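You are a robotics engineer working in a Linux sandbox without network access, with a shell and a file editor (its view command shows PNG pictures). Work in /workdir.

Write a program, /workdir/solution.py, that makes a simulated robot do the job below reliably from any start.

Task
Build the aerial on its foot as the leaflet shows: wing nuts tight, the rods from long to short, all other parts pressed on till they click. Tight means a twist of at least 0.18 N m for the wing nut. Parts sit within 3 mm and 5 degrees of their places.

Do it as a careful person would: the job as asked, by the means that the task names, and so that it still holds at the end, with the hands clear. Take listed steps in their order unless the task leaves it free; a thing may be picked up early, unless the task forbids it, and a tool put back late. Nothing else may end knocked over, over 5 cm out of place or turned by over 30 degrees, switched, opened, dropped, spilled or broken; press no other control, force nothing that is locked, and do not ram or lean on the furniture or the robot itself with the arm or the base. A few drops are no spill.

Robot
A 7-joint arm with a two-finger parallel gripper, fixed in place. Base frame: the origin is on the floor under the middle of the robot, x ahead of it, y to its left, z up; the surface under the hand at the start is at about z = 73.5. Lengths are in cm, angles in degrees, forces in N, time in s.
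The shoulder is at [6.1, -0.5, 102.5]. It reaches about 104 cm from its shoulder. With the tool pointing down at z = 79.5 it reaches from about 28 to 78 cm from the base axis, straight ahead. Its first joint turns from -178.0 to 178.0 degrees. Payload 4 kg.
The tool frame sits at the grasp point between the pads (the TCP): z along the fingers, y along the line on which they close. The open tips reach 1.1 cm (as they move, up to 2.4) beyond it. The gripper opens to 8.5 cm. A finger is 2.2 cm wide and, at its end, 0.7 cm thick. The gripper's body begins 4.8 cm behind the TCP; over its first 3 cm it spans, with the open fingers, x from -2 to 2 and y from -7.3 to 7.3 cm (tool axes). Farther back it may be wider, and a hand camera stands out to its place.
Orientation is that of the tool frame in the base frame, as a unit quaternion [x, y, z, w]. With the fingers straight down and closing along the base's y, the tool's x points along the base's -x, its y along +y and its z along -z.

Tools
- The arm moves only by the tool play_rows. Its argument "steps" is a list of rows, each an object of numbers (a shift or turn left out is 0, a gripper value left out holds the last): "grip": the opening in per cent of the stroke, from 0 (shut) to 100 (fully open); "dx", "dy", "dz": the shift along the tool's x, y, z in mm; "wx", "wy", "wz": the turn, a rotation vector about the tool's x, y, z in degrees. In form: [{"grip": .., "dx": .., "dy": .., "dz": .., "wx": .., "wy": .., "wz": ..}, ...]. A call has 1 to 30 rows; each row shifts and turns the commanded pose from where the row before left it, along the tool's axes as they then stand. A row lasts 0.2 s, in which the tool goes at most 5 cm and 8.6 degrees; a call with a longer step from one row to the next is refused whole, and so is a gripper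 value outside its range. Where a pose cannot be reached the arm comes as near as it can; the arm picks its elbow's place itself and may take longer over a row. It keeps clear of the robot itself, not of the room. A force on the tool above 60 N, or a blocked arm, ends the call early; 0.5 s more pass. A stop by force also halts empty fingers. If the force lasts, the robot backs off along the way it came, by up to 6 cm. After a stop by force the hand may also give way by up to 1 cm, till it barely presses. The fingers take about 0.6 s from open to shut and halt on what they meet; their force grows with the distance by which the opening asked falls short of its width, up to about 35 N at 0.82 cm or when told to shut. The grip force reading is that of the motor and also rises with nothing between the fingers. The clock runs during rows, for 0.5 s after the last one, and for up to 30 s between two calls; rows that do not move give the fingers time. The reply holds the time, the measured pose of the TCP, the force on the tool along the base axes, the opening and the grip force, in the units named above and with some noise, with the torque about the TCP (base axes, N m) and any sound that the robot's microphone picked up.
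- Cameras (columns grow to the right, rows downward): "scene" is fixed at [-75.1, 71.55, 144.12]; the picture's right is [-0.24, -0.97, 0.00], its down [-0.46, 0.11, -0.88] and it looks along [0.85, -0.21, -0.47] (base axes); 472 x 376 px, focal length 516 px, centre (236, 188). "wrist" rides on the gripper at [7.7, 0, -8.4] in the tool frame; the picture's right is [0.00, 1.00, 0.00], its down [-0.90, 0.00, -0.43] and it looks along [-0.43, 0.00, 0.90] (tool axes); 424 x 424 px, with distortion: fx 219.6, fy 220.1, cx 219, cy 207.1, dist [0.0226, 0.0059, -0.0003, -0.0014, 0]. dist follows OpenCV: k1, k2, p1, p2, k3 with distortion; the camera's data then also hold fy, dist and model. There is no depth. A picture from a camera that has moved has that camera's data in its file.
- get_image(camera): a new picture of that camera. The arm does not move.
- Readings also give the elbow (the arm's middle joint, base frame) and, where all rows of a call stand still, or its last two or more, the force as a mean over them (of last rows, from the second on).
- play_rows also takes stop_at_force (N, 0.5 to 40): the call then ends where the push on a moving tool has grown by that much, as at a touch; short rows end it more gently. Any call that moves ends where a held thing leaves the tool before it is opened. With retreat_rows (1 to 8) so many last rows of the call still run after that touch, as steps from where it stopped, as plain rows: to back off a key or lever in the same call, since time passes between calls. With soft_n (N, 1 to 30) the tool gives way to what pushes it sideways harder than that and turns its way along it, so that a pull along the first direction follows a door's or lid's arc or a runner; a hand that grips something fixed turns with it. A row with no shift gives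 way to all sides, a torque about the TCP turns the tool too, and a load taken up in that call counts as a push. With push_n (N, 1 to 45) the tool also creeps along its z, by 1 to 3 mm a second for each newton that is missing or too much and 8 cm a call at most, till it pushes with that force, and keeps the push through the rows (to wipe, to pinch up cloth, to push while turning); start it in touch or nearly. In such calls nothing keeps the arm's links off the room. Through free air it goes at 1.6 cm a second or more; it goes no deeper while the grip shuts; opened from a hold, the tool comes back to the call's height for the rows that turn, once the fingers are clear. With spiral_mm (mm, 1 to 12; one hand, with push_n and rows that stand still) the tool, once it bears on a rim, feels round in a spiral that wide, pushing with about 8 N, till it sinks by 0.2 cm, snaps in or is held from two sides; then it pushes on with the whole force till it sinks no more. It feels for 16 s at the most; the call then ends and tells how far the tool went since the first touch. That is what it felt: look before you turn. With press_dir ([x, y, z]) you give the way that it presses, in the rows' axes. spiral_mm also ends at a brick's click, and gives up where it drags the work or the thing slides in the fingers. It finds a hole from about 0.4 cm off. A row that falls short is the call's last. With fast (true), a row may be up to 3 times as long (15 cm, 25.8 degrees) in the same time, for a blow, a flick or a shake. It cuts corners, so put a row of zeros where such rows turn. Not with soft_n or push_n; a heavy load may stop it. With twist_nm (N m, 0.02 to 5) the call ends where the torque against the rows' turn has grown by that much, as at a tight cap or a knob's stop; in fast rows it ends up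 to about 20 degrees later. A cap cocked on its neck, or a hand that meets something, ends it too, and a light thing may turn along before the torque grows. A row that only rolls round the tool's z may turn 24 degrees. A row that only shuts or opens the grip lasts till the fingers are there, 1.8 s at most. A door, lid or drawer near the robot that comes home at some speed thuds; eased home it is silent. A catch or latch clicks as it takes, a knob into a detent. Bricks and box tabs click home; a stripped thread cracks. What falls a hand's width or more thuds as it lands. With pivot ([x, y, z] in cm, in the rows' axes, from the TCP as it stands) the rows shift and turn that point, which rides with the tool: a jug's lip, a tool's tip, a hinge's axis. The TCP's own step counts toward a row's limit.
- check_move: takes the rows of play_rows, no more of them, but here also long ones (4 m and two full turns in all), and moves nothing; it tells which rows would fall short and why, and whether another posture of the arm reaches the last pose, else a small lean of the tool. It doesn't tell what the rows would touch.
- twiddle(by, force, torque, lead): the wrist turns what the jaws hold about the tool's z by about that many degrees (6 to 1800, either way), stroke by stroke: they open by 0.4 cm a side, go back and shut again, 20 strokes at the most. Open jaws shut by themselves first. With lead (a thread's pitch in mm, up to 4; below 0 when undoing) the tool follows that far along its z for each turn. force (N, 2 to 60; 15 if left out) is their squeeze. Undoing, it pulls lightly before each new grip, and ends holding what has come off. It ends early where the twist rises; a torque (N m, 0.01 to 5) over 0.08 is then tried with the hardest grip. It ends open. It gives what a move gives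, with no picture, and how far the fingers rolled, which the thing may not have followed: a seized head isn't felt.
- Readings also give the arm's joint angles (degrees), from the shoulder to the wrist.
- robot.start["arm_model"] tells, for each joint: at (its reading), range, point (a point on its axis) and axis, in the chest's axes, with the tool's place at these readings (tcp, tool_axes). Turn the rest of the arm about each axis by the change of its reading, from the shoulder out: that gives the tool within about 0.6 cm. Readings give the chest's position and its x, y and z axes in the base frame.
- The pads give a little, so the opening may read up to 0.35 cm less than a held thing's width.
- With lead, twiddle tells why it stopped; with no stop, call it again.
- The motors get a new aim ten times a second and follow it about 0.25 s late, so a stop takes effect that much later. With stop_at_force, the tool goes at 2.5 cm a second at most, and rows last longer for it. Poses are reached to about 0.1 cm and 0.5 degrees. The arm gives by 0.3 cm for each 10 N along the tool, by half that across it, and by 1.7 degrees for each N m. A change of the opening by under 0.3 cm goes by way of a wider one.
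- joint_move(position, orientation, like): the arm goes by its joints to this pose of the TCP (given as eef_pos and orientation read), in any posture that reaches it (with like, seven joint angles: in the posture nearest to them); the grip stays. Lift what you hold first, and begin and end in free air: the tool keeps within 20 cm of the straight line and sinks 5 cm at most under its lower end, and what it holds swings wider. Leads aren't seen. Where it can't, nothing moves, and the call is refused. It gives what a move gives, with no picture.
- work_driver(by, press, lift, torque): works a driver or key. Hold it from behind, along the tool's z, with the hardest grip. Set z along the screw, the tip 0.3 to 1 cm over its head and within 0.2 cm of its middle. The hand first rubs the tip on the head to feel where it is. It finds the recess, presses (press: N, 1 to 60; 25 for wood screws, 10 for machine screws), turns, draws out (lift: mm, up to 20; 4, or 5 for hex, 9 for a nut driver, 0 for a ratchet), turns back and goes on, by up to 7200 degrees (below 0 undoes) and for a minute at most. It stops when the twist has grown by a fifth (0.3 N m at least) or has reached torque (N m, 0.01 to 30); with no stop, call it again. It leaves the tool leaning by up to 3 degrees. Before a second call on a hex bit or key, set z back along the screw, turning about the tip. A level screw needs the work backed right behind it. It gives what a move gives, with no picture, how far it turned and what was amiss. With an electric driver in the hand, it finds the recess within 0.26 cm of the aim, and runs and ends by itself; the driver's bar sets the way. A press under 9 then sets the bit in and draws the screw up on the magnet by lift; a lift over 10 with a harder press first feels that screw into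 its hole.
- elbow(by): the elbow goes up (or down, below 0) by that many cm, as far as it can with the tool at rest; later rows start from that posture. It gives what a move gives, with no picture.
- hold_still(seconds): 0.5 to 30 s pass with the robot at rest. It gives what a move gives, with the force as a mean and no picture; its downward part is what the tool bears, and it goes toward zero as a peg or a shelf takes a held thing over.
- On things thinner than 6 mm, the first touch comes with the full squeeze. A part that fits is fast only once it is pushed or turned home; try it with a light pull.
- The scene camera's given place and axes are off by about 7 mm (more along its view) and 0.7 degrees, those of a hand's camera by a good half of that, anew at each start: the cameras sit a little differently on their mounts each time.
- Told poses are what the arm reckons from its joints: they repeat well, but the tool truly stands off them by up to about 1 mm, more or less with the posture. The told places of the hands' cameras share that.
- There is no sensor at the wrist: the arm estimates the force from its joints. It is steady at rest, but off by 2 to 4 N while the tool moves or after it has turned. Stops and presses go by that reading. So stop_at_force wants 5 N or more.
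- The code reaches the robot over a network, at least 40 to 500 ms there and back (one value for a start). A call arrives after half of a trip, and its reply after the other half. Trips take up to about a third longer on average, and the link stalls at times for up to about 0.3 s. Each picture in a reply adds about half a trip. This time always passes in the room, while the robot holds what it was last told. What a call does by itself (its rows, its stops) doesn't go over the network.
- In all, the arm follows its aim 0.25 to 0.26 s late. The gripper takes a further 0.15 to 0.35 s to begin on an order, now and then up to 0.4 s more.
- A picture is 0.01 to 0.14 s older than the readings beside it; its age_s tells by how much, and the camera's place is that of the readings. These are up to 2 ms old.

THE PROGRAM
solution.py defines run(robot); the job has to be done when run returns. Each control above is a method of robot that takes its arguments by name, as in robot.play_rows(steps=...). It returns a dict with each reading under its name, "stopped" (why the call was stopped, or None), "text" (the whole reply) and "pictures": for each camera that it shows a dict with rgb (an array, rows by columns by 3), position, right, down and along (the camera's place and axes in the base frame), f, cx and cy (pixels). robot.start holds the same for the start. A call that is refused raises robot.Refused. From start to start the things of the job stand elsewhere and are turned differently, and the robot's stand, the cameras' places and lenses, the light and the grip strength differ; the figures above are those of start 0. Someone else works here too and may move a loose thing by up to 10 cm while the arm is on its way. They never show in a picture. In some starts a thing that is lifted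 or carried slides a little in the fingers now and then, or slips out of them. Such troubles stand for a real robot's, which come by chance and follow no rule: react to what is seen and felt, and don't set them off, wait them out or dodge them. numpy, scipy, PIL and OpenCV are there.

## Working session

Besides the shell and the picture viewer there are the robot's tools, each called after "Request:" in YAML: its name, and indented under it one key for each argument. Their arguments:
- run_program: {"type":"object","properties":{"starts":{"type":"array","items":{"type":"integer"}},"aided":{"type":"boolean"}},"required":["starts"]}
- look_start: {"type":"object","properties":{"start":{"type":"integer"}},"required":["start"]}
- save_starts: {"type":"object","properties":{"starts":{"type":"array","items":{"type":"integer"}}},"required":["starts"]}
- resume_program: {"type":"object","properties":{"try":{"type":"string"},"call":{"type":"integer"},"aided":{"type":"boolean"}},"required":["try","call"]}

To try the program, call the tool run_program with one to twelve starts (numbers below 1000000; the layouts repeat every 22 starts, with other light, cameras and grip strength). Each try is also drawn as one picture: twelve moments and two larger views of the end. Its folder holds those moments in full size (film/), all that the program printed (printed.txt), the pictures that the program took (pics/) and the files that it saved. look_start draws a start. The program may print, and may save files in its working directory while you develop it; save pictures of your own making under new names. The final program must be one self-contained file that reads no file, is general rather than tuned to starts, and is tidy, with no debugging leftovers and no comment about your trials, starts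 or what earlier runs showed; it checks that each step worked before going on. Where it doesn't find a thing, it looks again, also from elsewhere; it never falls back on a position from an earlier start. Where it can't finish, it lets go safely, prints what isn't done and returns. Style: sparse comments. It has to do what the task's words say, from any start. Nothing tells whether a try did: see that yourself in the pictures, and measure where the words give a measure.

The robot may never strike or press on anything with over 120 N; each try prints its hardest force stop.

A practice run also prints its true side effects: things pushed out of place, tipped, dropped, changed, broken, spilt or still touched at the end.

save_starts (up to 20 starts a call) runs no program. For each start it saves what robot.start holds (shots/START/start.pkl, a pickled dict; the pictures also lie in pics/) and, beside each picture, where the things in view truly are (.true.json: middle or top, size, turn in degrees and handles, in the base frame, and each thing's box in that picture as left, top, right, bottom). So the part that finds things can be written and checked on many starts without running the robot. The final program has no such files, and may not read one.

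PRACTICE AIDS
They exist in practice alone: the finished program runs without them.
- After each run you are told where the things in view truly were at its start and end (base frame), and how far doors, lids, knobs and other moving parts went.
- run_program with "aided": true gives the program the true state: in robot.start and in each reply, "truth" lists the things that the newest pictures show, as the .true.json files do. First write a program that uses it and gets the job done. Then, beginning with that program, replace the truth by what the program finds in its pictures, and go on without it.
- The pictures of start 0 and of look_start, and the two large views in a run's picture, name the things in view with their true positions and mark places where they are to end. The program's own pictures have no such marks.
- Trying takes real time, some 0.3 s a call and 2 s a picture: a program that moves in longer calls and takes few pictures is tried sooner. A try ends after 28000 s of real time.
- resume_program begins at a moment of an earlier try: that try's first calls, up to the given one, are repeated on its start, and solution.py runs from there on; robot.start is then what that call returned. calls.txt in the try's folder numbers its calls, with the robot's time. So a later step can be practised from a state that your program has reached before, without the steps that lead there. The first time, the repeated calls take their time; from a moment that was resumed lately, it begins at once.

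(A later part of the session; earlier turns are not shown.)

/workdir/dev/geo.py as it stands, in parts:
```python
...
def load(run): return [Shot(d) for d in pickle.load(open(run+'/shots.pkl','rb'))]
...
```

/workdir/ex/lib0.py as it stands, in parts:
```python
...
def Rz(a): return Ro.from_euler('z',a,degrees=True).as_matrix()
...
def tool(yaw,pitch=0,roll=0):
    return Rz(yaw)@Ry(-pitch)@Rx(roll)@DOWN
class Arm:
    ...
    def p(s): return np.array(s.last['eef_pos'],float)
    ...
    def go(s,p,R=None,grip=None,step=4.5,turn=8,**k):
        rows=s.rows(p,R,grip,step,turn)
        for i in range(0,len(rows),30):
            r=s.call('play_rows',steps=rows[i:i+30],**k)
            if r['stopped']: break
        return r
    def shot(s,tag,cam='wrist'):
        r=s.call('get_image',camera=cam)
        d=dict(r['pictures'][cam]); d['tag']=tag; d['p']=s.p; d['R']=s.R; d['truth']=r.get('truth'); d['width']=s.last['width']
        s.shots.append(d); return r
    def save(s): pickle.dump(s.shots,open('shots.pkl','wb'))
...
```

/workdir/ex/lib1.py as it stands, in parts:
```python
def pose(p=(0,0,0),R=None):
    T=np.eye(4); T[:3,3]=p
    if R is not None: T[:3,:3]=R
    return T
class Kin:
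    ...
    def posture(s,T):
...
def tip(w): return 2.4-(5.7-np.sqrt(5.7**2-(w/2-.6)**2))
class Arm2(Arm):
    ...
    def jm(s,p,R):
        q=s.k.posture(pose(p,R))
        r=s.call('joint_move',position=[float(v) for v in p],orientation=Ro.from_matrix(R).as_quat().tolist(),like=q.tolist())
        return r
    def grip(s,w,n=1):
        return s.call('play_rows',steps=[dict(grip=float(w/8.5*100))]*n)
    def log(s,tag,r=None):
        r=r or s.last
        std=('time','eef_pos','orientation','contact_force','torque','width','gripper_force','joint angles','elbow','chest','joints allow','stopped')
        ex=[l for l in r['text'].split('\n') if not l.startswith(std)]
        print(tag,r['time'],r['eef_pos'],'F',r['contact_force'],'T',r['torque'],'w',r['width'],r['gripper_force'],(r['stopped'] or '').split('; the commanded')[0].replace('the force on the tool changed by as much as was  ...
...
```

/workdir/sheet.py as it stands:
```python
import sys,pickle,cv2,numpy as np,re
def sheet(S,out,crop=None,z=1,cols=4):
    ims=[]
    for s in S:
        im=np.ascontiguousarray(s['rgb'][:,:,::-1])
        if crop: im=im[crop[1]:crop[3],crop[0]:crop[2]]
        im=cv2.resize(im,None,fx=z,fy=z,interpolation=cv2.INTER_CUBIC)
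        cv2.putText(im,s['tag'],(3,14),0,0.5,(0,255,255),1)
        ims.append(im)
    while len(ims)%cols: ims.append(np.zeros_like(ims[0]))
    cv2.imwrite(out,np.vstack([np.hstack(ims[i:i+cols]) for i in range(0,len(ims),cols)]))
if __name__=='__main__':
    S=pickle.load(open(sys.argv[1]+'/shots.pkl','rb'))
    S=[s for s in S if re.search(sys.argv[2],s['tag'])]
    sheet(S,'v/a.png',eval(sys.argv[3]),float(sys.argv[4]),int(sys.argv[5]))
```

```bash
cd /workdir
python3 - <<'E'
import json,numpy as np,pickle
for i in range(22):
    t=json.load(open(f'shots/{i}/pics/000_scene.true.json'))['things']
    c=pickle.load(open(f'shots/{i}/start.pkl','rb'))['pictures']['scene']
    g=c['position']+c['along']*(74-c['position'][2])/c['along'][2]
    F=np.array(t[0]['centre'][:2]); a=np.radians(t[0]['yaw']); R=np.array([[np.cos(a),np.sin(a)],[-np.sin(a),np.cos(a)]])
    U=np.array([R@(x['centre'][:2]-F) for x in t if 'board' not in x['name']])
    print(i,'aim',(R@(g[:2]-F)).round(),U.min(0).round(),U.max(0).round(),[(x['name'][:3]+x['name'][-3:],int(p[0]),int(p[1])) for x,p in zip(t,U) if -24<p[0]<23 and abs(p[1])<8 and 'aerial' not in x['name'] and 'saddle' not in x['name']])
E
cat > ex/e8.py <<'E'
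def run(robot):
    a=Arm2(robot)
    try:
        t=robot.start['truth'][0]; F=np.array(t['centre'][:2]+[74.6]); y=t['yaw']
        def view(tag,c,yaw,pitch=-10,jm=False):
            R=tool(yaw+180,pitch); p=c-R@a.cam
            if jm: a.jm(p,R)
            else: a.go(p,R)
            a.log(tag); print(a.last['joint angles']); a.shot(tag)
        c=robot.start['pictures']['scene']; g=c['position']+c['along']*(74-c['position'][2])/c['along'][2]
        az=np.degrees(np.arctan2(g[1],g[0]-6))
        view('high',np.array([6,0,128])+Rz(az)@[52,0,0],az,-15,True)
        for k,(uu,vv) in enumerate(((-13,-12),(-38,-12),(-38,10),(-13,10),(13,10),(38,10),(38,-12),(13,-12))):
            c=F+Rz(y)@[uu,vv,29]; pitch=-10; yaw=y+90
            for _ in range(12):
                R=tool(yaw+180,pitch)
                q=a.k.posture(pose(c-R@a.cam,R))
                if q is not None and q[3]>25: break
                d=c-[6,0,c[2]]; c=c-1.5*d/np.linalg.norm(d); pitch-=3; yaw=np.degrees(np.arctan2(d[1],d[0]))
            view('sv%d'%k,c,yaw,pitch,True)
    finally: a.save()
E
cat ex/lib0.py ex/lib1.py ex/e8.py > solution.py
```

```text
0 aim [3. 6.] [-47. -14.] [51. 14.] [('winnut', 15, 7), ('balock', -15, 7), ('dipver', -23, 5), ('medrod', 20, 4)]
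1 aim [-12.  10.] [-46. -22.] [45. 15.] [('claate', 13, -2), ('medrod', 21, 2)]
2 aim [ 9. 15.] [-47. -14.] [46. 13.] [('claate', 13, -2), ('medrod', 22, -3)]
3 aim [-11.   6.] [-39. -20.] [48. 16.] [('claate', 13, -2), ('medrod', 22, -3)]
4 aim [-33.  49.] [-47. -22.] [49. 16.] [('claate', 13, -2), ('medrod', 22, -3)]
5 aim [-13.  19.] [-40. -21.] [48. 13.] [('balock', -20, -1), ('dipver', -22, 5), ('medrod', 22, -2)]
6 aim [-7. 12.] [-46. -14.] [50. 14.] [('medrod', 22, -2)]
7 aim [-18.  21.] [-49. -14.] [45. 14.] [('claate', 14, 6), ('balock', -12, 4), ('medrod', 21, 3)]
8 aim [5. 8.] [-45. -14.] [52. 13.] [('claate', 13, -2), ('medrod', 22, -3)]
9 aim [-13.  19.] [-43. -14.] [48. 14.] [('balock', -21, -2), ('medrod', 22, -2)]
10 aim [34. 24.] [-48. -21.] [47. 14.] [('claate', 13, -2), ('medrod', 22, -2)]
11 aim [-0. -6.] [-45. -15.] [48. 12.] [('winnut', 16, 5), ('medrod', 22, -3)]
12 aim [0. 2.] [-47. -21.] [46. 14.] [('claate', 13, -2), ('medrod', 22, -2)]
13 aim [-0.  6.] [-48. -22.] [48. 14.] [('claate', 11, -4), ('medrod', 22, -2)]
14 aim [0. 4.] [-47. -21.] [49. 13.] [('claate', 11, 7), ('medrod', 22, -2)]
15 aim [24. 17.] [-42. -14.] [49. 14.] [('claate', 13, -2), ('dipver', -22, 5), ('medrod', 22, -2)]
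16 aim [10.  6.] [-41. -21.] [49. 14.] [('winnut', 15, 4), ('dipver', -23, 5), ('medrod', 22, -3)]
17 aim [0. 7.] [-43. -18.] [50. 12.] [('claate', 13, 7), ('medrod', 22, -3)]
18 aim [3. 9.] [-40. -14.] [50. 15.] [('claate', 13, -2), ('medrod', 22, -3)]
19 aim [-4.  4.] [-46. -20.] [48. 14.] [('dipver', -23, 7), ('medrod', 22, -2)]
20 aim [-29.  25.] [-48. -14.] [49. 13.] [('claate', 15, 6), ('medrod', 22, -3)]
21 aim [5. 9.] [-45. -21.] [47. 13.] [('claate', 13, -2), ('medrod', 22, -3)]
```

Request:
run_program:
  starts: [2,3,13,11]
  aided: true

```text
start 2: the program ran to its end; ended at 33 s after 18 calls; force stops 0; side effects: none; picture: runs/014_start2/film.png
truly, at the start (base frame, cm): aerial foot middle [46.5, 29.5, 80.0], turned -45.0 degrees; boom saddle middle [38.3, 45.1, 75.3], turned -147.0 degrees; aerial boom middle [36.5, 19.7, 75.3], turned -45.0 degrees; clamp plate middle [54.2, 18.2, 75.0], turned -45.0 degrees; wing nut middle [38.1, 55.8, 75.5], turned 54.0 degrees; wing nut middle [64.7, 24.1, 75.5], turned 145.0 degrees; reflector rod middle [25.7, 64.6, 75.7], turned -46.0 degrees; dipole loop middle [23.1, 52.8, 75.8], turned -45.0 degrees; balun block middle [48.1, 45.4, 75.6], turned 166.0 degrees; dipole cover middle [10.7, 59.7, 74.2], turned 58.0 degrees; long director rod middle [70.6, 1.1, 75.7], turned -45.0 degrees; long director rod middle [67.2, 12.9, 75.7], turned -45.0 degrees; medium director rod middle [60.5, 11.2, 75.7], turned -45.0 degrees; medium director rod middle [72.3, 7.8, 75.7], turned -45.0 degrees; short director rod middle [74.7, -7.7, 74.6], turned -6.0 degrees; short director rod middle [65.5, 6.2, 75.7], turned -45.0 degrees
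truly, at the end (base frame, cm): aerial foot middle [46.5, 29.5, 80.0], turned -45.0 degrees; boom saddle middle [38.3, 45.1, 75.3], turned -147.0 degrees; aerial boom middle [36.5, 19.7, 75.3], turned -45.0 degrees; clamp plate middle [54.2, 18.2, 75.0], turned -45.0 degrees; wing nut middle [38.1, 55.8, 75.5], turned 54.0 degrees; reflector rod middle [25.7, 64.6, 75.7], turned -46.0 degrees; dipole loop middle [23.1, 52.8, 75.8], turned -45.0 degrees; balun block middle [48.1, 45.4, 75.6], turned 166.0 degrees; dipole cover middle [10.7, 59.7, 74.2], turned 58.0 degrees; long director rod middle [70.6, 1.1, 75.7], turned -45.0 degrees; long director rod middle [67.2, 12.9, 75.7], turned -45.0 degrees; medium director rod middle [60.5, 11.2, 75.7], turned -45.0 degrees; medium director rod middle [72.3, 7.8, 75.7], turned -45.0 degrees; short director rod middle [74.7, -7.7, 74.6], turned -6.0 degrees; short director rod middle [65.5, 6.2, 75.7], turned -45.0 degrees; beige work board middle [44.0, 27.0, 74.0], turned -45.0 degrees
high 6.3 [46.22, 23.88, 117.83] F [3.5, -1.0, -0.7] T [0.34, 0.52, 0.1] w 8.53 0.0  
[31.5, 10.3, 1.1, 72.6, -0.1, 82.0, 0.6]
sv0 10.2 [24.43, 25.9, 93.84] F [3.2, -1.1, 0.0] T [0.4, 0.56, 0.17] w 8.53 0.0  
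[50.8, 3.5, -6.0, 126.4, 4.0, 40.4, -14.6]
sv1 13.9 [6.82, 43.61, 93.92] F [3.1, -1.5, -2.1] T [0.49, 0.48, 0.15] w 8.53 0.1  
[91.2, 19.6, -3.4, 104.7, 11.0, 49.8, -55.8]
sv2 16.8 [22.42, 59.14, 93.89] F [3.6, 1.5, -1.3] T [-0.1, 0.57, -0.05] w 8.53 0.1  
[76.8, 40.2, -0.6, 68.8, 6.6, 62.8, -35.1]
sv3 19.7 [40.03, 41.36, 93.86] F [3.8, 0.3, -1.7] T [0.09, 0.64, 0.16] w 8.53 0.1  
[49.8, 29.2, -1.8, 89.1, 2.2, 51.7, -7.4]
sv4 22.8 [58.49, 23.02, 93.86] F [2.9, -0.1, -1.9] T [0.21, 0.56, 0.2] w 8.53 0.0  
[20.3, 34.4, -1.8, 79.9, -3.7, 56.7, 25.2]
sv5 26.2 [76.14, 5.37, 93.85] F [1.7, 0.7, -0.9] T [0.08, 0.34, 0.12] w 8.53 0.1  
[0.5, 56.5, -2.4, 36.2, -5.1, 80.3, 44.0]
sv6 29.5 [60.54, -10.18, 93.91] F [3.7, -1.1, -2.1] T [0.51, 0.63, 0.07] w 8.53 0.0  
[-16.4, 34.7, -1.4, 79.2, -9.0, 61.6, 64.4]
sv7 32.6 [42.86, 7.57, 93.9] F [4.4, -0.6, 0.8] T [0.41, 0.6, 0.11] w 8.53 0.1  
[3.6, 11.7, -3.2, 116.3, -7.8, 44.4, 43.6]

start 3: the program ran to its end; ended at 34 s after 18 calls; force stops 0; side effects: none; picture: runs/014_start3/film.png
truly, at the start (base frame, cm): aerial foot middle [53.5, 29.5, 80.0], turned -45.0 degrees; boom saddle middle [42.2, 37.3, 75.3], turned -45.0 degrees; aerial boom middle [43.6, 19.7, 75.3], turned -45.0 degrees; clamp plate middle [61.3, 18.2, 75.0], turned -45.0 degrees; wing nut middle [31.5, 37.1, 75.5], turned 46.0 degrees; wing nut middle [75.2, 25.8, 75.5], turned -60.0 degrees; reflector rod middle [34.4, 64.2, 75.7], turned 136.0 degrees; dipole loop middle [30.2, 52.8, 75.8], turned -45.0 degrees; balun block middle [41.2, 56.7, 75.6], turned -66.0 degrees; dipole cover middle [20.9, 52.6, 75.3], turned -2.0 degrees; long director rod middle [78.0, -5.9, 75.7], turned -14.0 degrees; long director rod middle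 [83.1, 22.3, 75.5], turned -28.0 degrees; medium director rod middle [67.5, 11.2, 75.7], turned -45.0 degrees; medium director rod middle [79.4, 7.8, 75.7], turned -45.0 degrees; short director rod middle [92.0, 0.6, 74.6], turned 34.0 degrees; short director rod middle [47.3, 7.1, 75.7], turned -133.0 degrees
truly, at the end (base frame, cm): aerial foot middle [53.5, 29.5, 80.0], turned -45.0 degrees; boom saddle middle [42.2, 37.3, 75.3], turned -45.0 degrees; aerial boom middle [43.6, 19.7, 75.3], turned -45.0 degrees; clamp plate middle [61.3, 18.2, 75.0], turned -45.0 degrees; wing nut middle [31.5, 37.1, 75.5], turned 46.0 degrees; wing nut middle [75.2, 25.8, 75.5], turned -60.0 degrees; reflector rod middle [34.4, 64.2, 75.7], turned 136.0 degrees; dipole loop middle [30.2, 52.8, 75.8], turned -45.0 degrees; balun block middle [41.2, 56.7, 75.6], turned -66.0 degrees; dipole cover middle [20.9, 52.6, 75.3], turned -2.0 degrees; long director rod middle [78.0, -5.9, 75.7], turned -14.0 degrees; long director rod middle [83.1, 22.3, 75.5], turned -28.0 degrees; medium director rod middle [67.5, 11.2, 75.7], turned -45.0 degrees; medium director rod middle [79.4, 7.8, 75.7], turned -45.0 degrees; short director rod middle [92.0, 0.6, 74.6], turned 34.0 degrees; short director rod middle [47.3, 7.1, 75.7], turned -133.0 degrees
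high 6.6 [40.12, 32.09, 117.76] F [-0.6, -3.0, 0.1] T [0.15, 0.21, 0.06] w 8.5 0.1  
[45.2, 10.4, 2.7, 72.6, -0.5, 82.2, 0.6]
sv0 10.1 [31.46, 25.9, 93.92] F [1.1, -3.0, 1.7] T [0.37, 0.41, -0.07] w 8.5 0.1  
[44.7, 8.8, -0.7, 120.0, 0.2, 41.1, -0.5]
sv1 13.7 [13.82, 43.58, 93.88] F [0.3, -3.5, -2.0] T [0.56, 0.14, -0.16] w 8.5 0.2  
[82.9, 19.6, -1.6, 104.8, 9.4, 48.3, -45.2]
sv2 16.8 [29.37, 59.11, 93.86] F [-0.4, -3.4, 0.7] T [0.35, 0.14, -0.19] w 8.5 0.0  
[70.3, 42.9, -0.2, 63.8, 5.0, 64.5, -27.3]
sv3 19.5 [47.07, 41.38, 93.89] F [0.1, -0.9, 1.1] T [0.17, 0.14, -0.08] w 8.5 0.1  
[44.3, 35.2, -1.3, 78.3, 0.9, 56.8, -0.7]
sv4 22.4 [65.41, 23.09, 93.9] F [0.3, -2.0, 0.5] T [0.11, 0.27, 0.01] w 8.5 0.0  
[19.2, 43.2, 0.4, 63.0, -5.1, 65.2, 28.0]
sv5 25.4 [80.39, 8.81, 93.61] F [-0.3, -2.3, 0.0] T [0.3, 0.24, -0.11] w 8.5 0.1  
[6.7, 60.2, 0.6, 29.1, -0.8, 77.8, 0.6]
sv6 29.8 [67.53, -10.23, 93.93] F [-0.2, -2.3, -0.6] T [0.33, 0.25, -0.12] w 8.5 0.2  
[-14.3, 43.8, -1.0, 61.9, -8.4, 69.2, 61.3]
sv7 33.1 [49.85, 7.55, 93.88] F [0.0, -3.3, -0.2] T [0.53, 0.22, 0.0] w 8.5 0.0  
[3.8, 19.8, -1.8, 104.6, -7.7, 48.0, 44.4]

start 13: the program ran to its end; ended at 29 s after 18 calls; force stops 0; side effects: none; picture: runs/014_start13/film.png
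truly, at the start (base frame, cm): aerial foot middle [50.0, 33.0, 80.0], turned -45.0 degrees; boom saddle middle [37.8, 64.1, 75.3], turned -47.0 degrees; aerial boom middle [35.8, 15.6, 75.3], turned 135.0 degrees; clamp plate middle [55.0, 21.7, 75.0], turned 129.0 degrees; wing nut middle [38.9, 59.3, 75.5], turned -149.0 degrees; wing nut middle [65.9, 37.1, 75.5], turned -29.0 degrees; reflector rod middle [22.0, 61.0, 75.7], turned -45.0 degrees; dipole loop middle [12.5, 63.6, 74.7], turned -61.0 degrees; balun block middle [28.4, 47.5, 75.6], turned -45.0 degrees; dipole cover middle [42.7, 54.2, 75.3], turned -152.0 degrees; long director rod middle [77.1, -7.2, 74.9], turned 99.0 degrees; long director rod middle [70.8, 16.5, 75.7], turned -45.0 degrees; medium director rod middle [64.0, 14.8, 75.7], turned -45.0 degrees; medium director rod middle [75.9, 11.4, 75.7], turned -45.0 degrees; short director rod middle [90.8, 5.6, 74.6], turned -15.0 degrees; short director rod middle [69.1, 9.7, 75.7], turned -45.0 degrees
truly, at the end (base frame, cm): aerial foot middle [50.0, 33.0, 80.0], turned -45.0 degrees; boom saddle middle [37.8, 64.1, 75.3], turned -47.0 degrees; aerial boom middle [35.8, 15.6, 75.3], turned 135.0 degrees; clamp plate middle [55.0, 21.7, 75.0], turned 129.0 degrees; wing nut middle [65.9, 37.1, 75.5], turned -29.0 degrees; reflector rod middle [22.0, 61.0, 75.7], turned -45.0 degrees; dipole loop middle [12.5, 63.6, 74.7], turned -61.0 degrees; balun block middle [28.4, 47.5, 75.6], turned -45.0 degrees; dipole cover middle [42.7, 54.2, 75.3], turned -152.0 degrees; long director rod middle [77.1, -7.2, 74.9], turned 99.0 degrees; long director rod middle [70.8, 16.5, 75.7], turned -45.0 degrees; medium director rod middle [64.0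, 14.8, 75.7], turned -45.0 degrees; medium director rod middle [75.9, 11.4, 75.7], turned -45.0 degrees; short director rod middle [90.8, 5.6, 74.6], turned -15.0 degrees; short director rod middle [69.1, 9.7, 75.7], turned -45.0 degrees; beige work board middle [47.5, 30.6, 74.0], turned -45.0 degrees
high 7.0 [42.81, 28.79, 117.82] F [-1.6, -4.7, 1.6] T [0.45, -0.24, 0.3] w 8.53 0.0  
[39.5, 10.3, 2.2, 72.7, -0.6, 82.0, 0.5]
sv0 10.0 [27.99, 29.37, 93.86] F [-1.7, -6.4, 2.2] T [0.64, -0.27, 0.19] w 8.53 0.1  
[52.8, 9.4, -1.8, 119.2, 2.8, 41.6, -11.5]
sv1 12.9 [10.29, 47.05, 93.86] F [-1.5, -6.0, 2.3] T [0.68, -0.35, 0.11] w 8.53 0.0  
[88.3, 23.5, -1.0, 98.6, 9.3, 51.3, -49.4]
sv2 15.7 [25.9, 62.61, 93.85] F [-3.6, -5.8, 1.8] T [0.42, -0.64, 0.24] w 8.53 0.1  
[73.9, 46.5, -1.4, 56.6, 6.3, 68.5, -31.8]
sv3 18.0 [43.56, 44.88, 93.91] F [-2.4, -5.9, 1.9] T [0.47, -0.42, 0.12] w 8.53 0.0  
[49.9, 35.4, -0.8, 77.7, 1.6, 57.0, -6.5]
sv4 20.3 [61.94, 26.51, 93.83] F [-3.6, -6.3, 3.0] T [0.54, -0.5, 0.15] w 8.53 0.0  
[22.8, 40.5, -1.2, 68.4, -3.3, 62.1, 22.5]
sv5 22.4 [77.01, 12.06, 93.57] F [-2.9, -6.0, 2.8] T [0.52, -0.51, 0.39] w 8.53 0.0  
[9.7, 53.7, 0.3, 42.9, -0.3, 70.5, 0.1]
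sv6 26.3 [64.07, -6.72, 93.88] F [-1.2, -5.6, 2.0] T [0.65, -0.37, 0.22] w 8.53 0.1  
[-11.6, 38.1, -0.9, 73.0, -8.7, 63.6, 59.4]
sv7 28.8 [46.4, 11.05, 93.89] F [-2.1, -6.6, 3.1] T [0.74, -0.42, 0.13] w 8.53 0.0  
[9.7, 16.4, -1.6, 109.6, -7.0, 45.9, 38.2]

start 11: the program ran to its end; ended at 29 s after 18 calls; force stops 0; side effects: none; picture: runs/014_start11/film.png
truly, at the start (base frame, cm): aerial foot middle [53.5, 36.6, 80.0], turned -45.0 degrees; boom saddle middle [42.2, 44.4, 75.3], turned -45.0 degrees; aerial boom middle [43.5, 26.7, 75.3], turned -45.0 degrees; clamp plate middle [65.5, 3.2, 75.0], turned -59.0 degrees; wing nut middle [43.7, 63.7, 75.5], turned 138.0 degrees; wing nut middle [69.4, 28.7, 75.5], turned 168.0 degrees; reflector rod middle [30.7, 64.6, 75.7], turned 120.0 degrees; dipole loop middle [16.0, 62.6, 74.8], turned 133.0 degrees; balun block middle [28.3, 73.7, 75.1], turned 35.0 degrees; dipole cover middle [48.3, 53.6, 75.3], turned -29.0 degrees; long director rod middle [77.7, 8.2, 75.7], turned -45.0 degrees; long director rod middle [74.3, 20.0, 75.7], turned -45.0 degrees; medium director rod middle [67.5, 18.3, 75.7], turned -45.0 degrees; medium director rod middle [79.4, 15.0, 75.7], turned -45.0 degrees; short director rod middle [91.1, 6.0, 74.6], turned -168.0 degrees; short director rod middle [72.6, 13.3, 75.7], turned -45.0 degrees
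truly, at the end (base frame, cm): aerial foot middle [53.5, 36.6, 80.0], turned -45.0 degrees; boom saddle middle [42.2, 44.4, 75.3], turned -45.0 degrees; aerial boom middle [43.5, 26.7, 75.3], turned -45.0 degrees; clamp plate middle [65.5, 3.2, 75.0], turned -59.0 degrees; wing nut middle [43.7, 63.7, 75.5], turned 138.0 degrees; reflector rod middle [30.7, 64.6, 75.7], turned 120.0 degrees; dipole loop middle [16.0, 62.6, 74.8], turned 133.0 degrees; balun block middle [28.3, 73.7, 75.1], turned 35.0 degrees; dipole cover middle [48.3, 53.6, 75.3], turned -29.0 degrees; long director rod middle [77.7, 8.2, 75.7], turned -45.0 degrees; long director rod middle [74.3, 20.0, 75.7], turned -45.0 degrees; medium director rod middle [67.5, 18.3, 75.7], turned -45.0 degrees; medium director rod middle [79.4, 15.0, 75.7], turned -45.0 degrees; short director rod middle [91.1, 6.0, 74.6], turned -168.0 degrees; short director rod middle [72.6, 13.3, 75.7], turned -45.0 degrees; beige work board middle [51.0, 34.1, 74.0], turned -45.0 degrees
high 7.8 [43.41, 28.07, 117.78] F [3.5, 2.0, 1.7] T [-0.35, 0.5, 0.09] w 8.52 0.1  
[37.9, 10.2, 1.7, 73.0, -0.6, 81.7, 0.7]
sv0 10.6 [31.42, 33.0, 93.89] F [3.7, 1.5, 3.2] T [-0.21, 0.5, 0.28] w 8.52 0.1  
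[51.9, 15.2, -1.8, 111.5, 3.1, 43.3, -10.9]
sv1 13.2 [13.78, 50.67, 93.82] F [2.8, 1.0, 3.2] T [-0.16, 0.23, 0.29] w 8.52 0.0  
[84.3, 27.9, -1.2, 91.4, 9.0, 53.4, -45.1]
sv2 16.2 [29.38, 66.18, 93.88] F [1.6, -0.9, 1.3] T [0.06, 0.26, 0.31] w 8.52 0.1  
[72.0, 54.1, -1.6, 41.1, 6.3, 76.0, -29.2]
sv3 18.2 [47.08, 48.51, 93.96] F [1.9, 1.1, 1.7] T [-0.19, 0.38, 0.21] w 8.52 0.0  
[49.0, 42.0, -1.9, 65.3, 2.3, 62.5, -6.2]
sv4 20.4 [65.46, 30.17, 93.92] F [2.1, 0.9, 2.1] T [-0.13, 0.36, 0.39] w 8.52 0.0  
[25.1, 47.1, 0.0, 55.2, -3.9, 68.2, 21.1]
sv5 22.4 [79.55, 15.12, 93.3] F [2.5, 0.6, 2.0] T [-0.01, 0.44, 0.27] w 8.52 0.1  
[11.8, 56.8, 0.6, 37.6, -0.4, 69.5, 0.1]
sv6 26.0 [67.59, -3.08, 93.92] F [3.9, 0.7, 1.9] T [0.06, 0.67, 0.26] w 8.52 0.1  
[-7.5, 42.0, -1.2, 65.4, -7.8, 66.4, 54.3]
sv7 28.5 [49.85, 14.62, 93.88] F [4.4, 1.2, 3.0] T [-0.18, 0.51, 0.19] w 8.52 0.0  
[14.1, 21.2, -1.2, 102.4, -6.1, 47.7, 33.5]
```

```bash
cd /workdir; ls -ld --time-style=full-iso runs/01[4-7]*/{shots.pkl,film.png,solution.py} | awk '{print $7,$9}'
```

```text
00:00:00.000000000 runs/014_start11/film.png
22:33:44.735026164 runs/014_start11/shots.pkl
22:33:09.705337381 runs/014_start11/solution.py
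00:00:00.000000000 runs/014_start13/film.png
22:33:47.303166856 runs/014_start13/shots.pkl
22:33:13.831399380 runs/014_start13/solution.py
00:00:00.000000000 runs/014_start2/film.png
22:33:50.647026447 runs/014_start2/shots.pkl
22:33:14.599024724 runs/014_start2/solution.py
00:00:00.000000000 runs/014_start3/film.png
22:33:48.903026364 runs/014_start3/shots.pkl
22:33:09.546733425 runs/014_start3/solution.py
```

```bash
cd /workdir; python3 - <<'E'
import pickle
from sheet import sheet
S=[]
for n,idx in ((2,(0,3,6,5)),(13,(0,3,6,7)),(3,(0,1,6,5))):
    s=pickle.load(open(f'runs/014_start{n}/shots.pkl','rb')); S+=[s[i] for i in idx]
sheet(S,'v/a.png',None,1,4)
E
```

```text
(no output)
```

View /workdir/v/a.png

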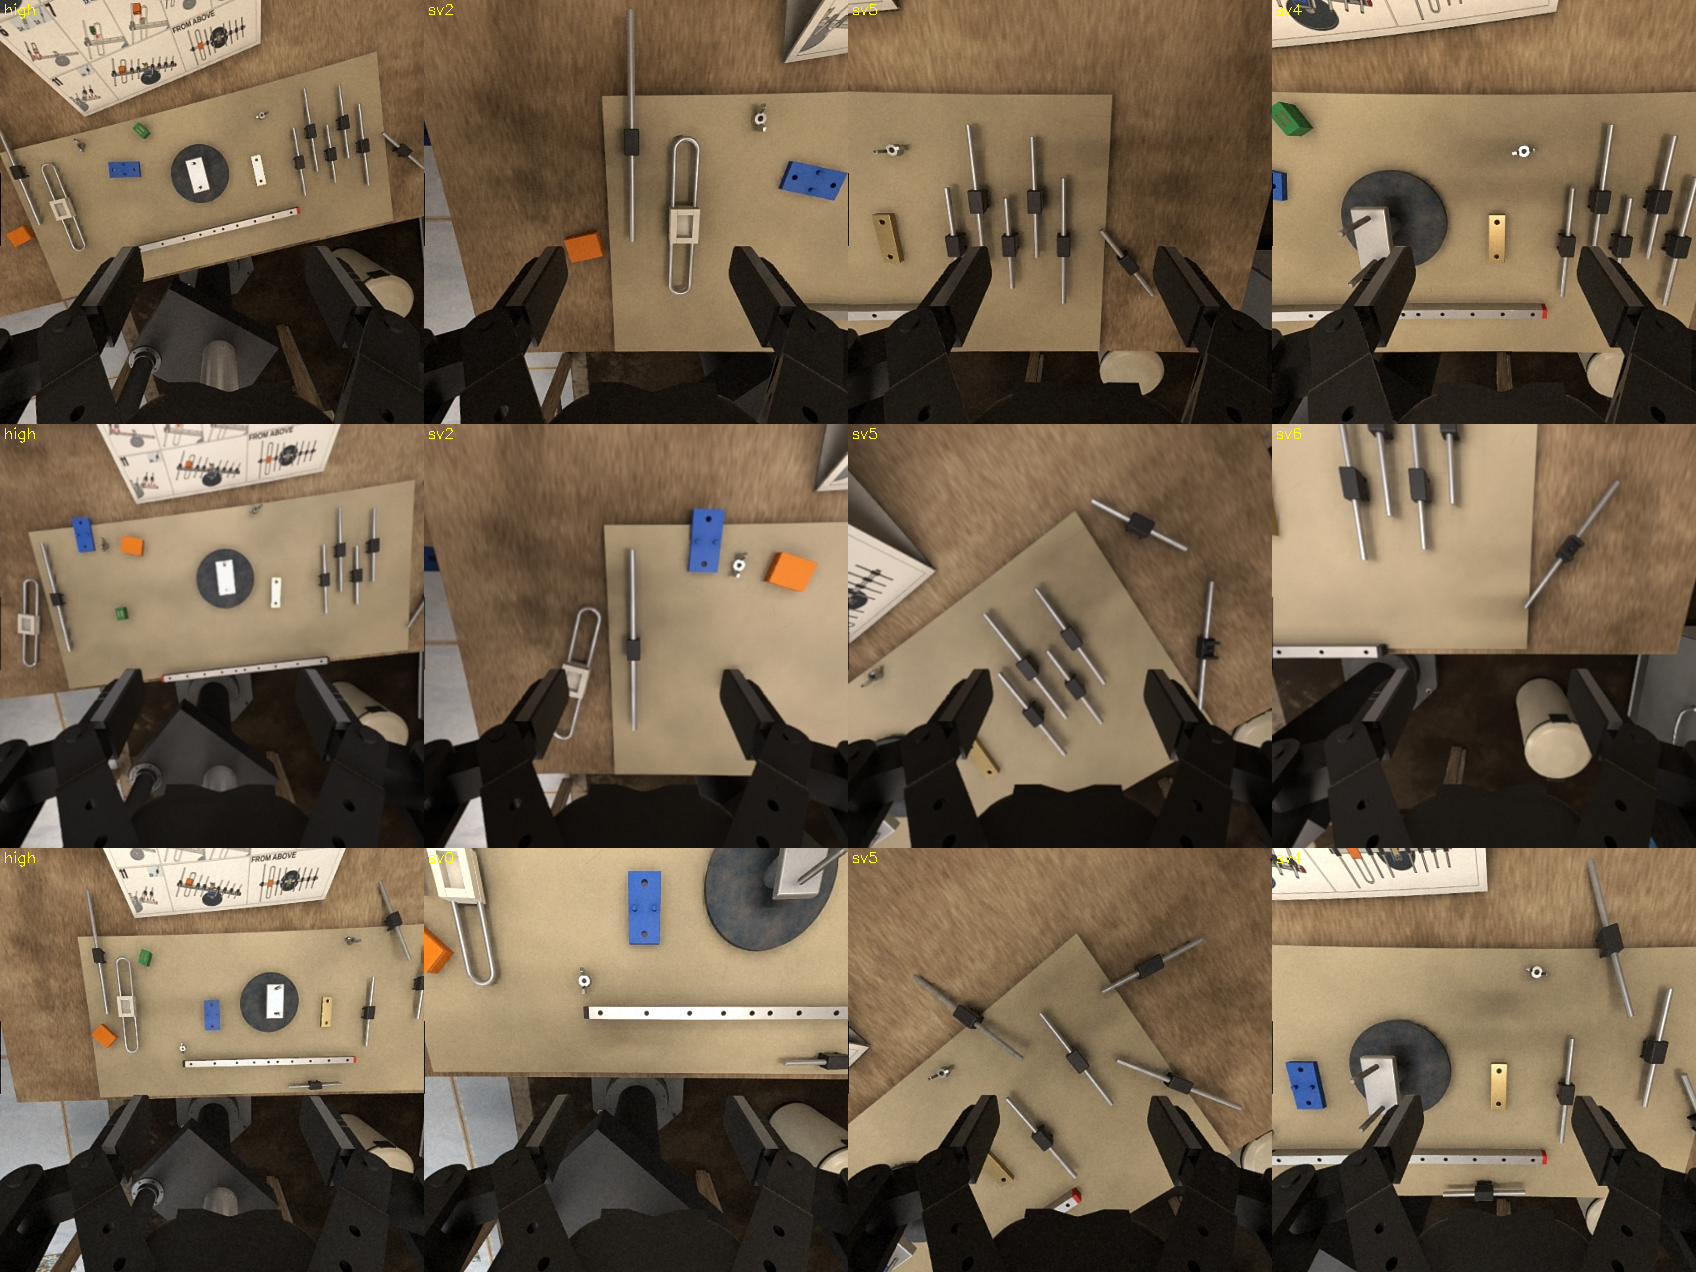

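```bash
cd /workdir; cat ex/lib0.py ex/lib1.py; ls runs
```

```text
import numpy as np, cv2, pickle, time, os
from scipy.spatial.transform import Rotation as Ro

def Rz(a): return Ro.from_euler('z',a,degrees=True).as_matrix()
def Ry(a): return Ro.from_euler('y',a,degrees=True).as_matrix()
def Rx(a): return Ro.from_euler('x',a,degrees=True).as_matrix()
DOWN=np.diag([-1.,1,-1])
def tool(yaw,pitch=0,roll=0):
    return Rz(yaw)@Ry(-pitch)@Rx(roll)@DOWN
class Arm:
    def __init__(s,robot):
        s.r=robot; s.last=robot.start; s.shots=[]
        w=robot.start.get('pictures',{}).get('wrist')
        s.cam=np.array([7.7,0,-8.5])
    @property
    def p(s): return np.array(s.last['eef_pos'],float)
    @property
    def R(s): return Ro.from_quat(s.last['orientation']).as_matrix()
    def call(s,name,**k):
        r=getattr(s.r,name)(**k)
        if 'eef_pos' in r: s.last=r
        return r
    def rows(s,p,R=None,grip=None,step=4.5,turn=8):
        p0,R0=s.p,s.R
        R=R0 if R is None else R
        w=Ro.from_matrix(R0.T@R).as_rotvec(degrees=True)
        d=np.array(p)-p0
        n=int(max(1,np.ceil(np.linalg.norm(d)/step),np.ceil(np.linalg.norm(w)/turn)))
        out=[]
        for i in range(n):
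            Ri=R0@Ro.from_rotvec(w*i/n,degrees=True).as_matrix()
            t=Ri.T@d/n*10
            r=dict(dx=t[0],dy=t[1],dz=t[2],wx=w[0]/n,wy=w[1]/n,wz=w[2]/n)
            if grip is not None: r['grip']=grip
            out.append({k:float(v) for k,v in r.items()})
        return out
    def go(s,p,R=None,grip=None,step=4.5,turn=8,**k):
        rows=s.rows(p,R,grip,step,turn)
        for i in range(0,len(rows),30):
            r=s.call('play_rows',steps=rows[i:i+30],**k)
            if r['stopped']: break
        return r
    def shot(s,tag,cam='wrist'):
        r=s.call('get_image',camera=cam)
        d=dict(r['pictures'][cam]); d['tag']=tag; d['p']=s.p; d['R']=s.R; d['truth']=r.get('truth'); d['width']=s.last['width']
        s.shots.append(d); return r
    def save(s): pickle.dump(s.shots,open('shots.pkl','wb'))
def brief(r):
    return {k:r.get(k) for k in ('time','eef_pos','contact_force','torque','width','gripper_force','stopped')}
def pose(p=(0,0,0),R=None):
    T=np.eye(4); T[:3,3]=p
    if R is not None: T[:3,:3]=R
    return T
class Kin:
    def __init__(s,start):
        m=start['arm_model']
        C=pose(start['chest position'],np.array(start['chest axes']).T)
        s.at=np.array(m['at']); s.lim=np.array(m['range'])
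        s.pt=np.array(m['point'])@C[:3,:3].T+C[:3,3]; s.ax=np.array(m['axis'])@C[:3,:3].T
        s.ax/=np.linalg.norm(s.ax,axis=1)[:,None]
        s.T0=C@pose(m['tcp'],np.array(m['tool_axes']).T)
    def fk(s,q):
        T=np.eye(4); P=[];A=[]
        for p,a,d in zip(s.pt,s.ax,np.radians(q-s.at)):
            P.append(T[:3,:3]@p+T[:3,3]); A.append(T[:3,:3]@a)
            R=cv2.Rodrigues(a*d)[0]; T=T@pose(p-R@p,R)
        return T@s.T0,np.array(P),np.array(A)
    def ik(s,T,q):
        q=np.array(q,float); free=[0,1,3,4,5,6]
        for _ in range(40):
            F,P,A=s.fk(q)
            e=np.r_[T[:3,3]-F[:3,3],30*cv2.Rodrigues(T[:3,:3]@F[:3,:3].T)[0].ravel()]
            if np.linalg.norm(e)<.02: return (q+180)%360-180
            J=np.vstack([np.cross(A,F[:3,3]-P).T,30*A.T])[:,free]
            d=np.degrees(J.T@np.linalg.solve(J@J.T+np.eye(6),e))
            q[free]+=d*min(1,25/np.abs(d).max()); q[3]=max(q[3],3)
        return None
    def posture(s,T):
        best=None
        az=np.degrees(np.arctan2(T[1,3],T[0,3]-6)); yaw=np.degrees(np.arctan2(-T[1,0],-T[0,0]))
        for j3 in (0,-12,12,-25,25,-40,40):
            q=s.ik(T,[az,40,j3,80,0,60,yaw-az+180])
            if q is None: continue
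            m=np.minimum(q-s.lim[:,0],s.lim[:,1]-q).min()
            if m<6: continue
            c=abs(j3)+2*max(0,20-m)
            if best is None or c<best[0]: best=(c,q)
        return None if best is None else best[1]
def tip(w): return 2.4-(5.7-np.sqrt(5.7**2-(w/2-.6)**2))
class Arm2(Arm):
    def __init__(s,robot):
        super().__init__(robot); s.k=Kin(robot.start) if 'arm_model' in robot.start else Kin(pickle.load(open('/workdir/shots/0/start.pkl','rb')))
    def jm(s,p,R):
        q=s.k.posture(pose(p,R))
        r=s.call('joint_move',position=[float(v) for v in p],orientation=Ro.from_matrix(R).as_quat().tolist(),like=q.tolist())
        return r
    def grip(s,w,n=1):
        return s.call('play_rows',steps=[dict(grip=float(w/8.5*100))]*n)
    def log(s,tag,r=None):
        r=r or s.last
        std=('time','eef_pos','orientation','contact_force','torque','width','gripper_force','joint angles','elbow','chest','joints allow','stopped')
        ex=[l for l in r['text'].split('\n') if not l.startswith(std)]
        print(tag,r['time'],r['eef_pos'],'F',r['contact_force'],'T',r['torque'],'w',r['width'],r['gripper_force'],(r['stopped'] or '').split('; the commanded')[0].replace('the force on the tool changed by as much as was asked','FORCE'),ex or '')
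    def truth(s,name,cam='scene'):
        T=s.shot('t_'+name,cam)['truth']
        return [(t['centre'],t['yaw'],t['tilt'],{k:v for k,v in t.items() if k not in('name','centre','yaw','tilt','size','box')}) for t in T if t['name']==name]
    def pick(s,tag,c,yaw,w,ztip,op=2.0):
        R=tool(yaw)
        if s.p[2]<92: s.go([s.p[0],s.p[1],93])
        d=np.array([c[0]-6,c[1]]); hv=np.r_[[6,0]+d*min(1,63/np.linalg.norm(d)),93]
        s.jm(hv,R)
        s.go([c[0],c[1],ztip+6],R,grip=float(min(100,(w+op)/.085)))
        s.go([c[0],c[1],ztip+6],R); s.shot(tag+'_pre')
        s.go([c[0],c[1],ztip+tip(w)],R,stop_at_force=8); s.log(tag+' down')
        s.grip(0); s.log(tag+' shut'); s.shot(tag+'_shut')
        s.go(s.p+[0,0,3],R); s.go(hv,R); s.log(tag+' up'); s.shot(tag+'_up')
003_start13
004_start0
005_start0
006_start0
007_start0
008_start0
009_start0
010_start0
011_start0
012_start0
013_start0
014_start11
014_start13
014_start2
014_start3
```

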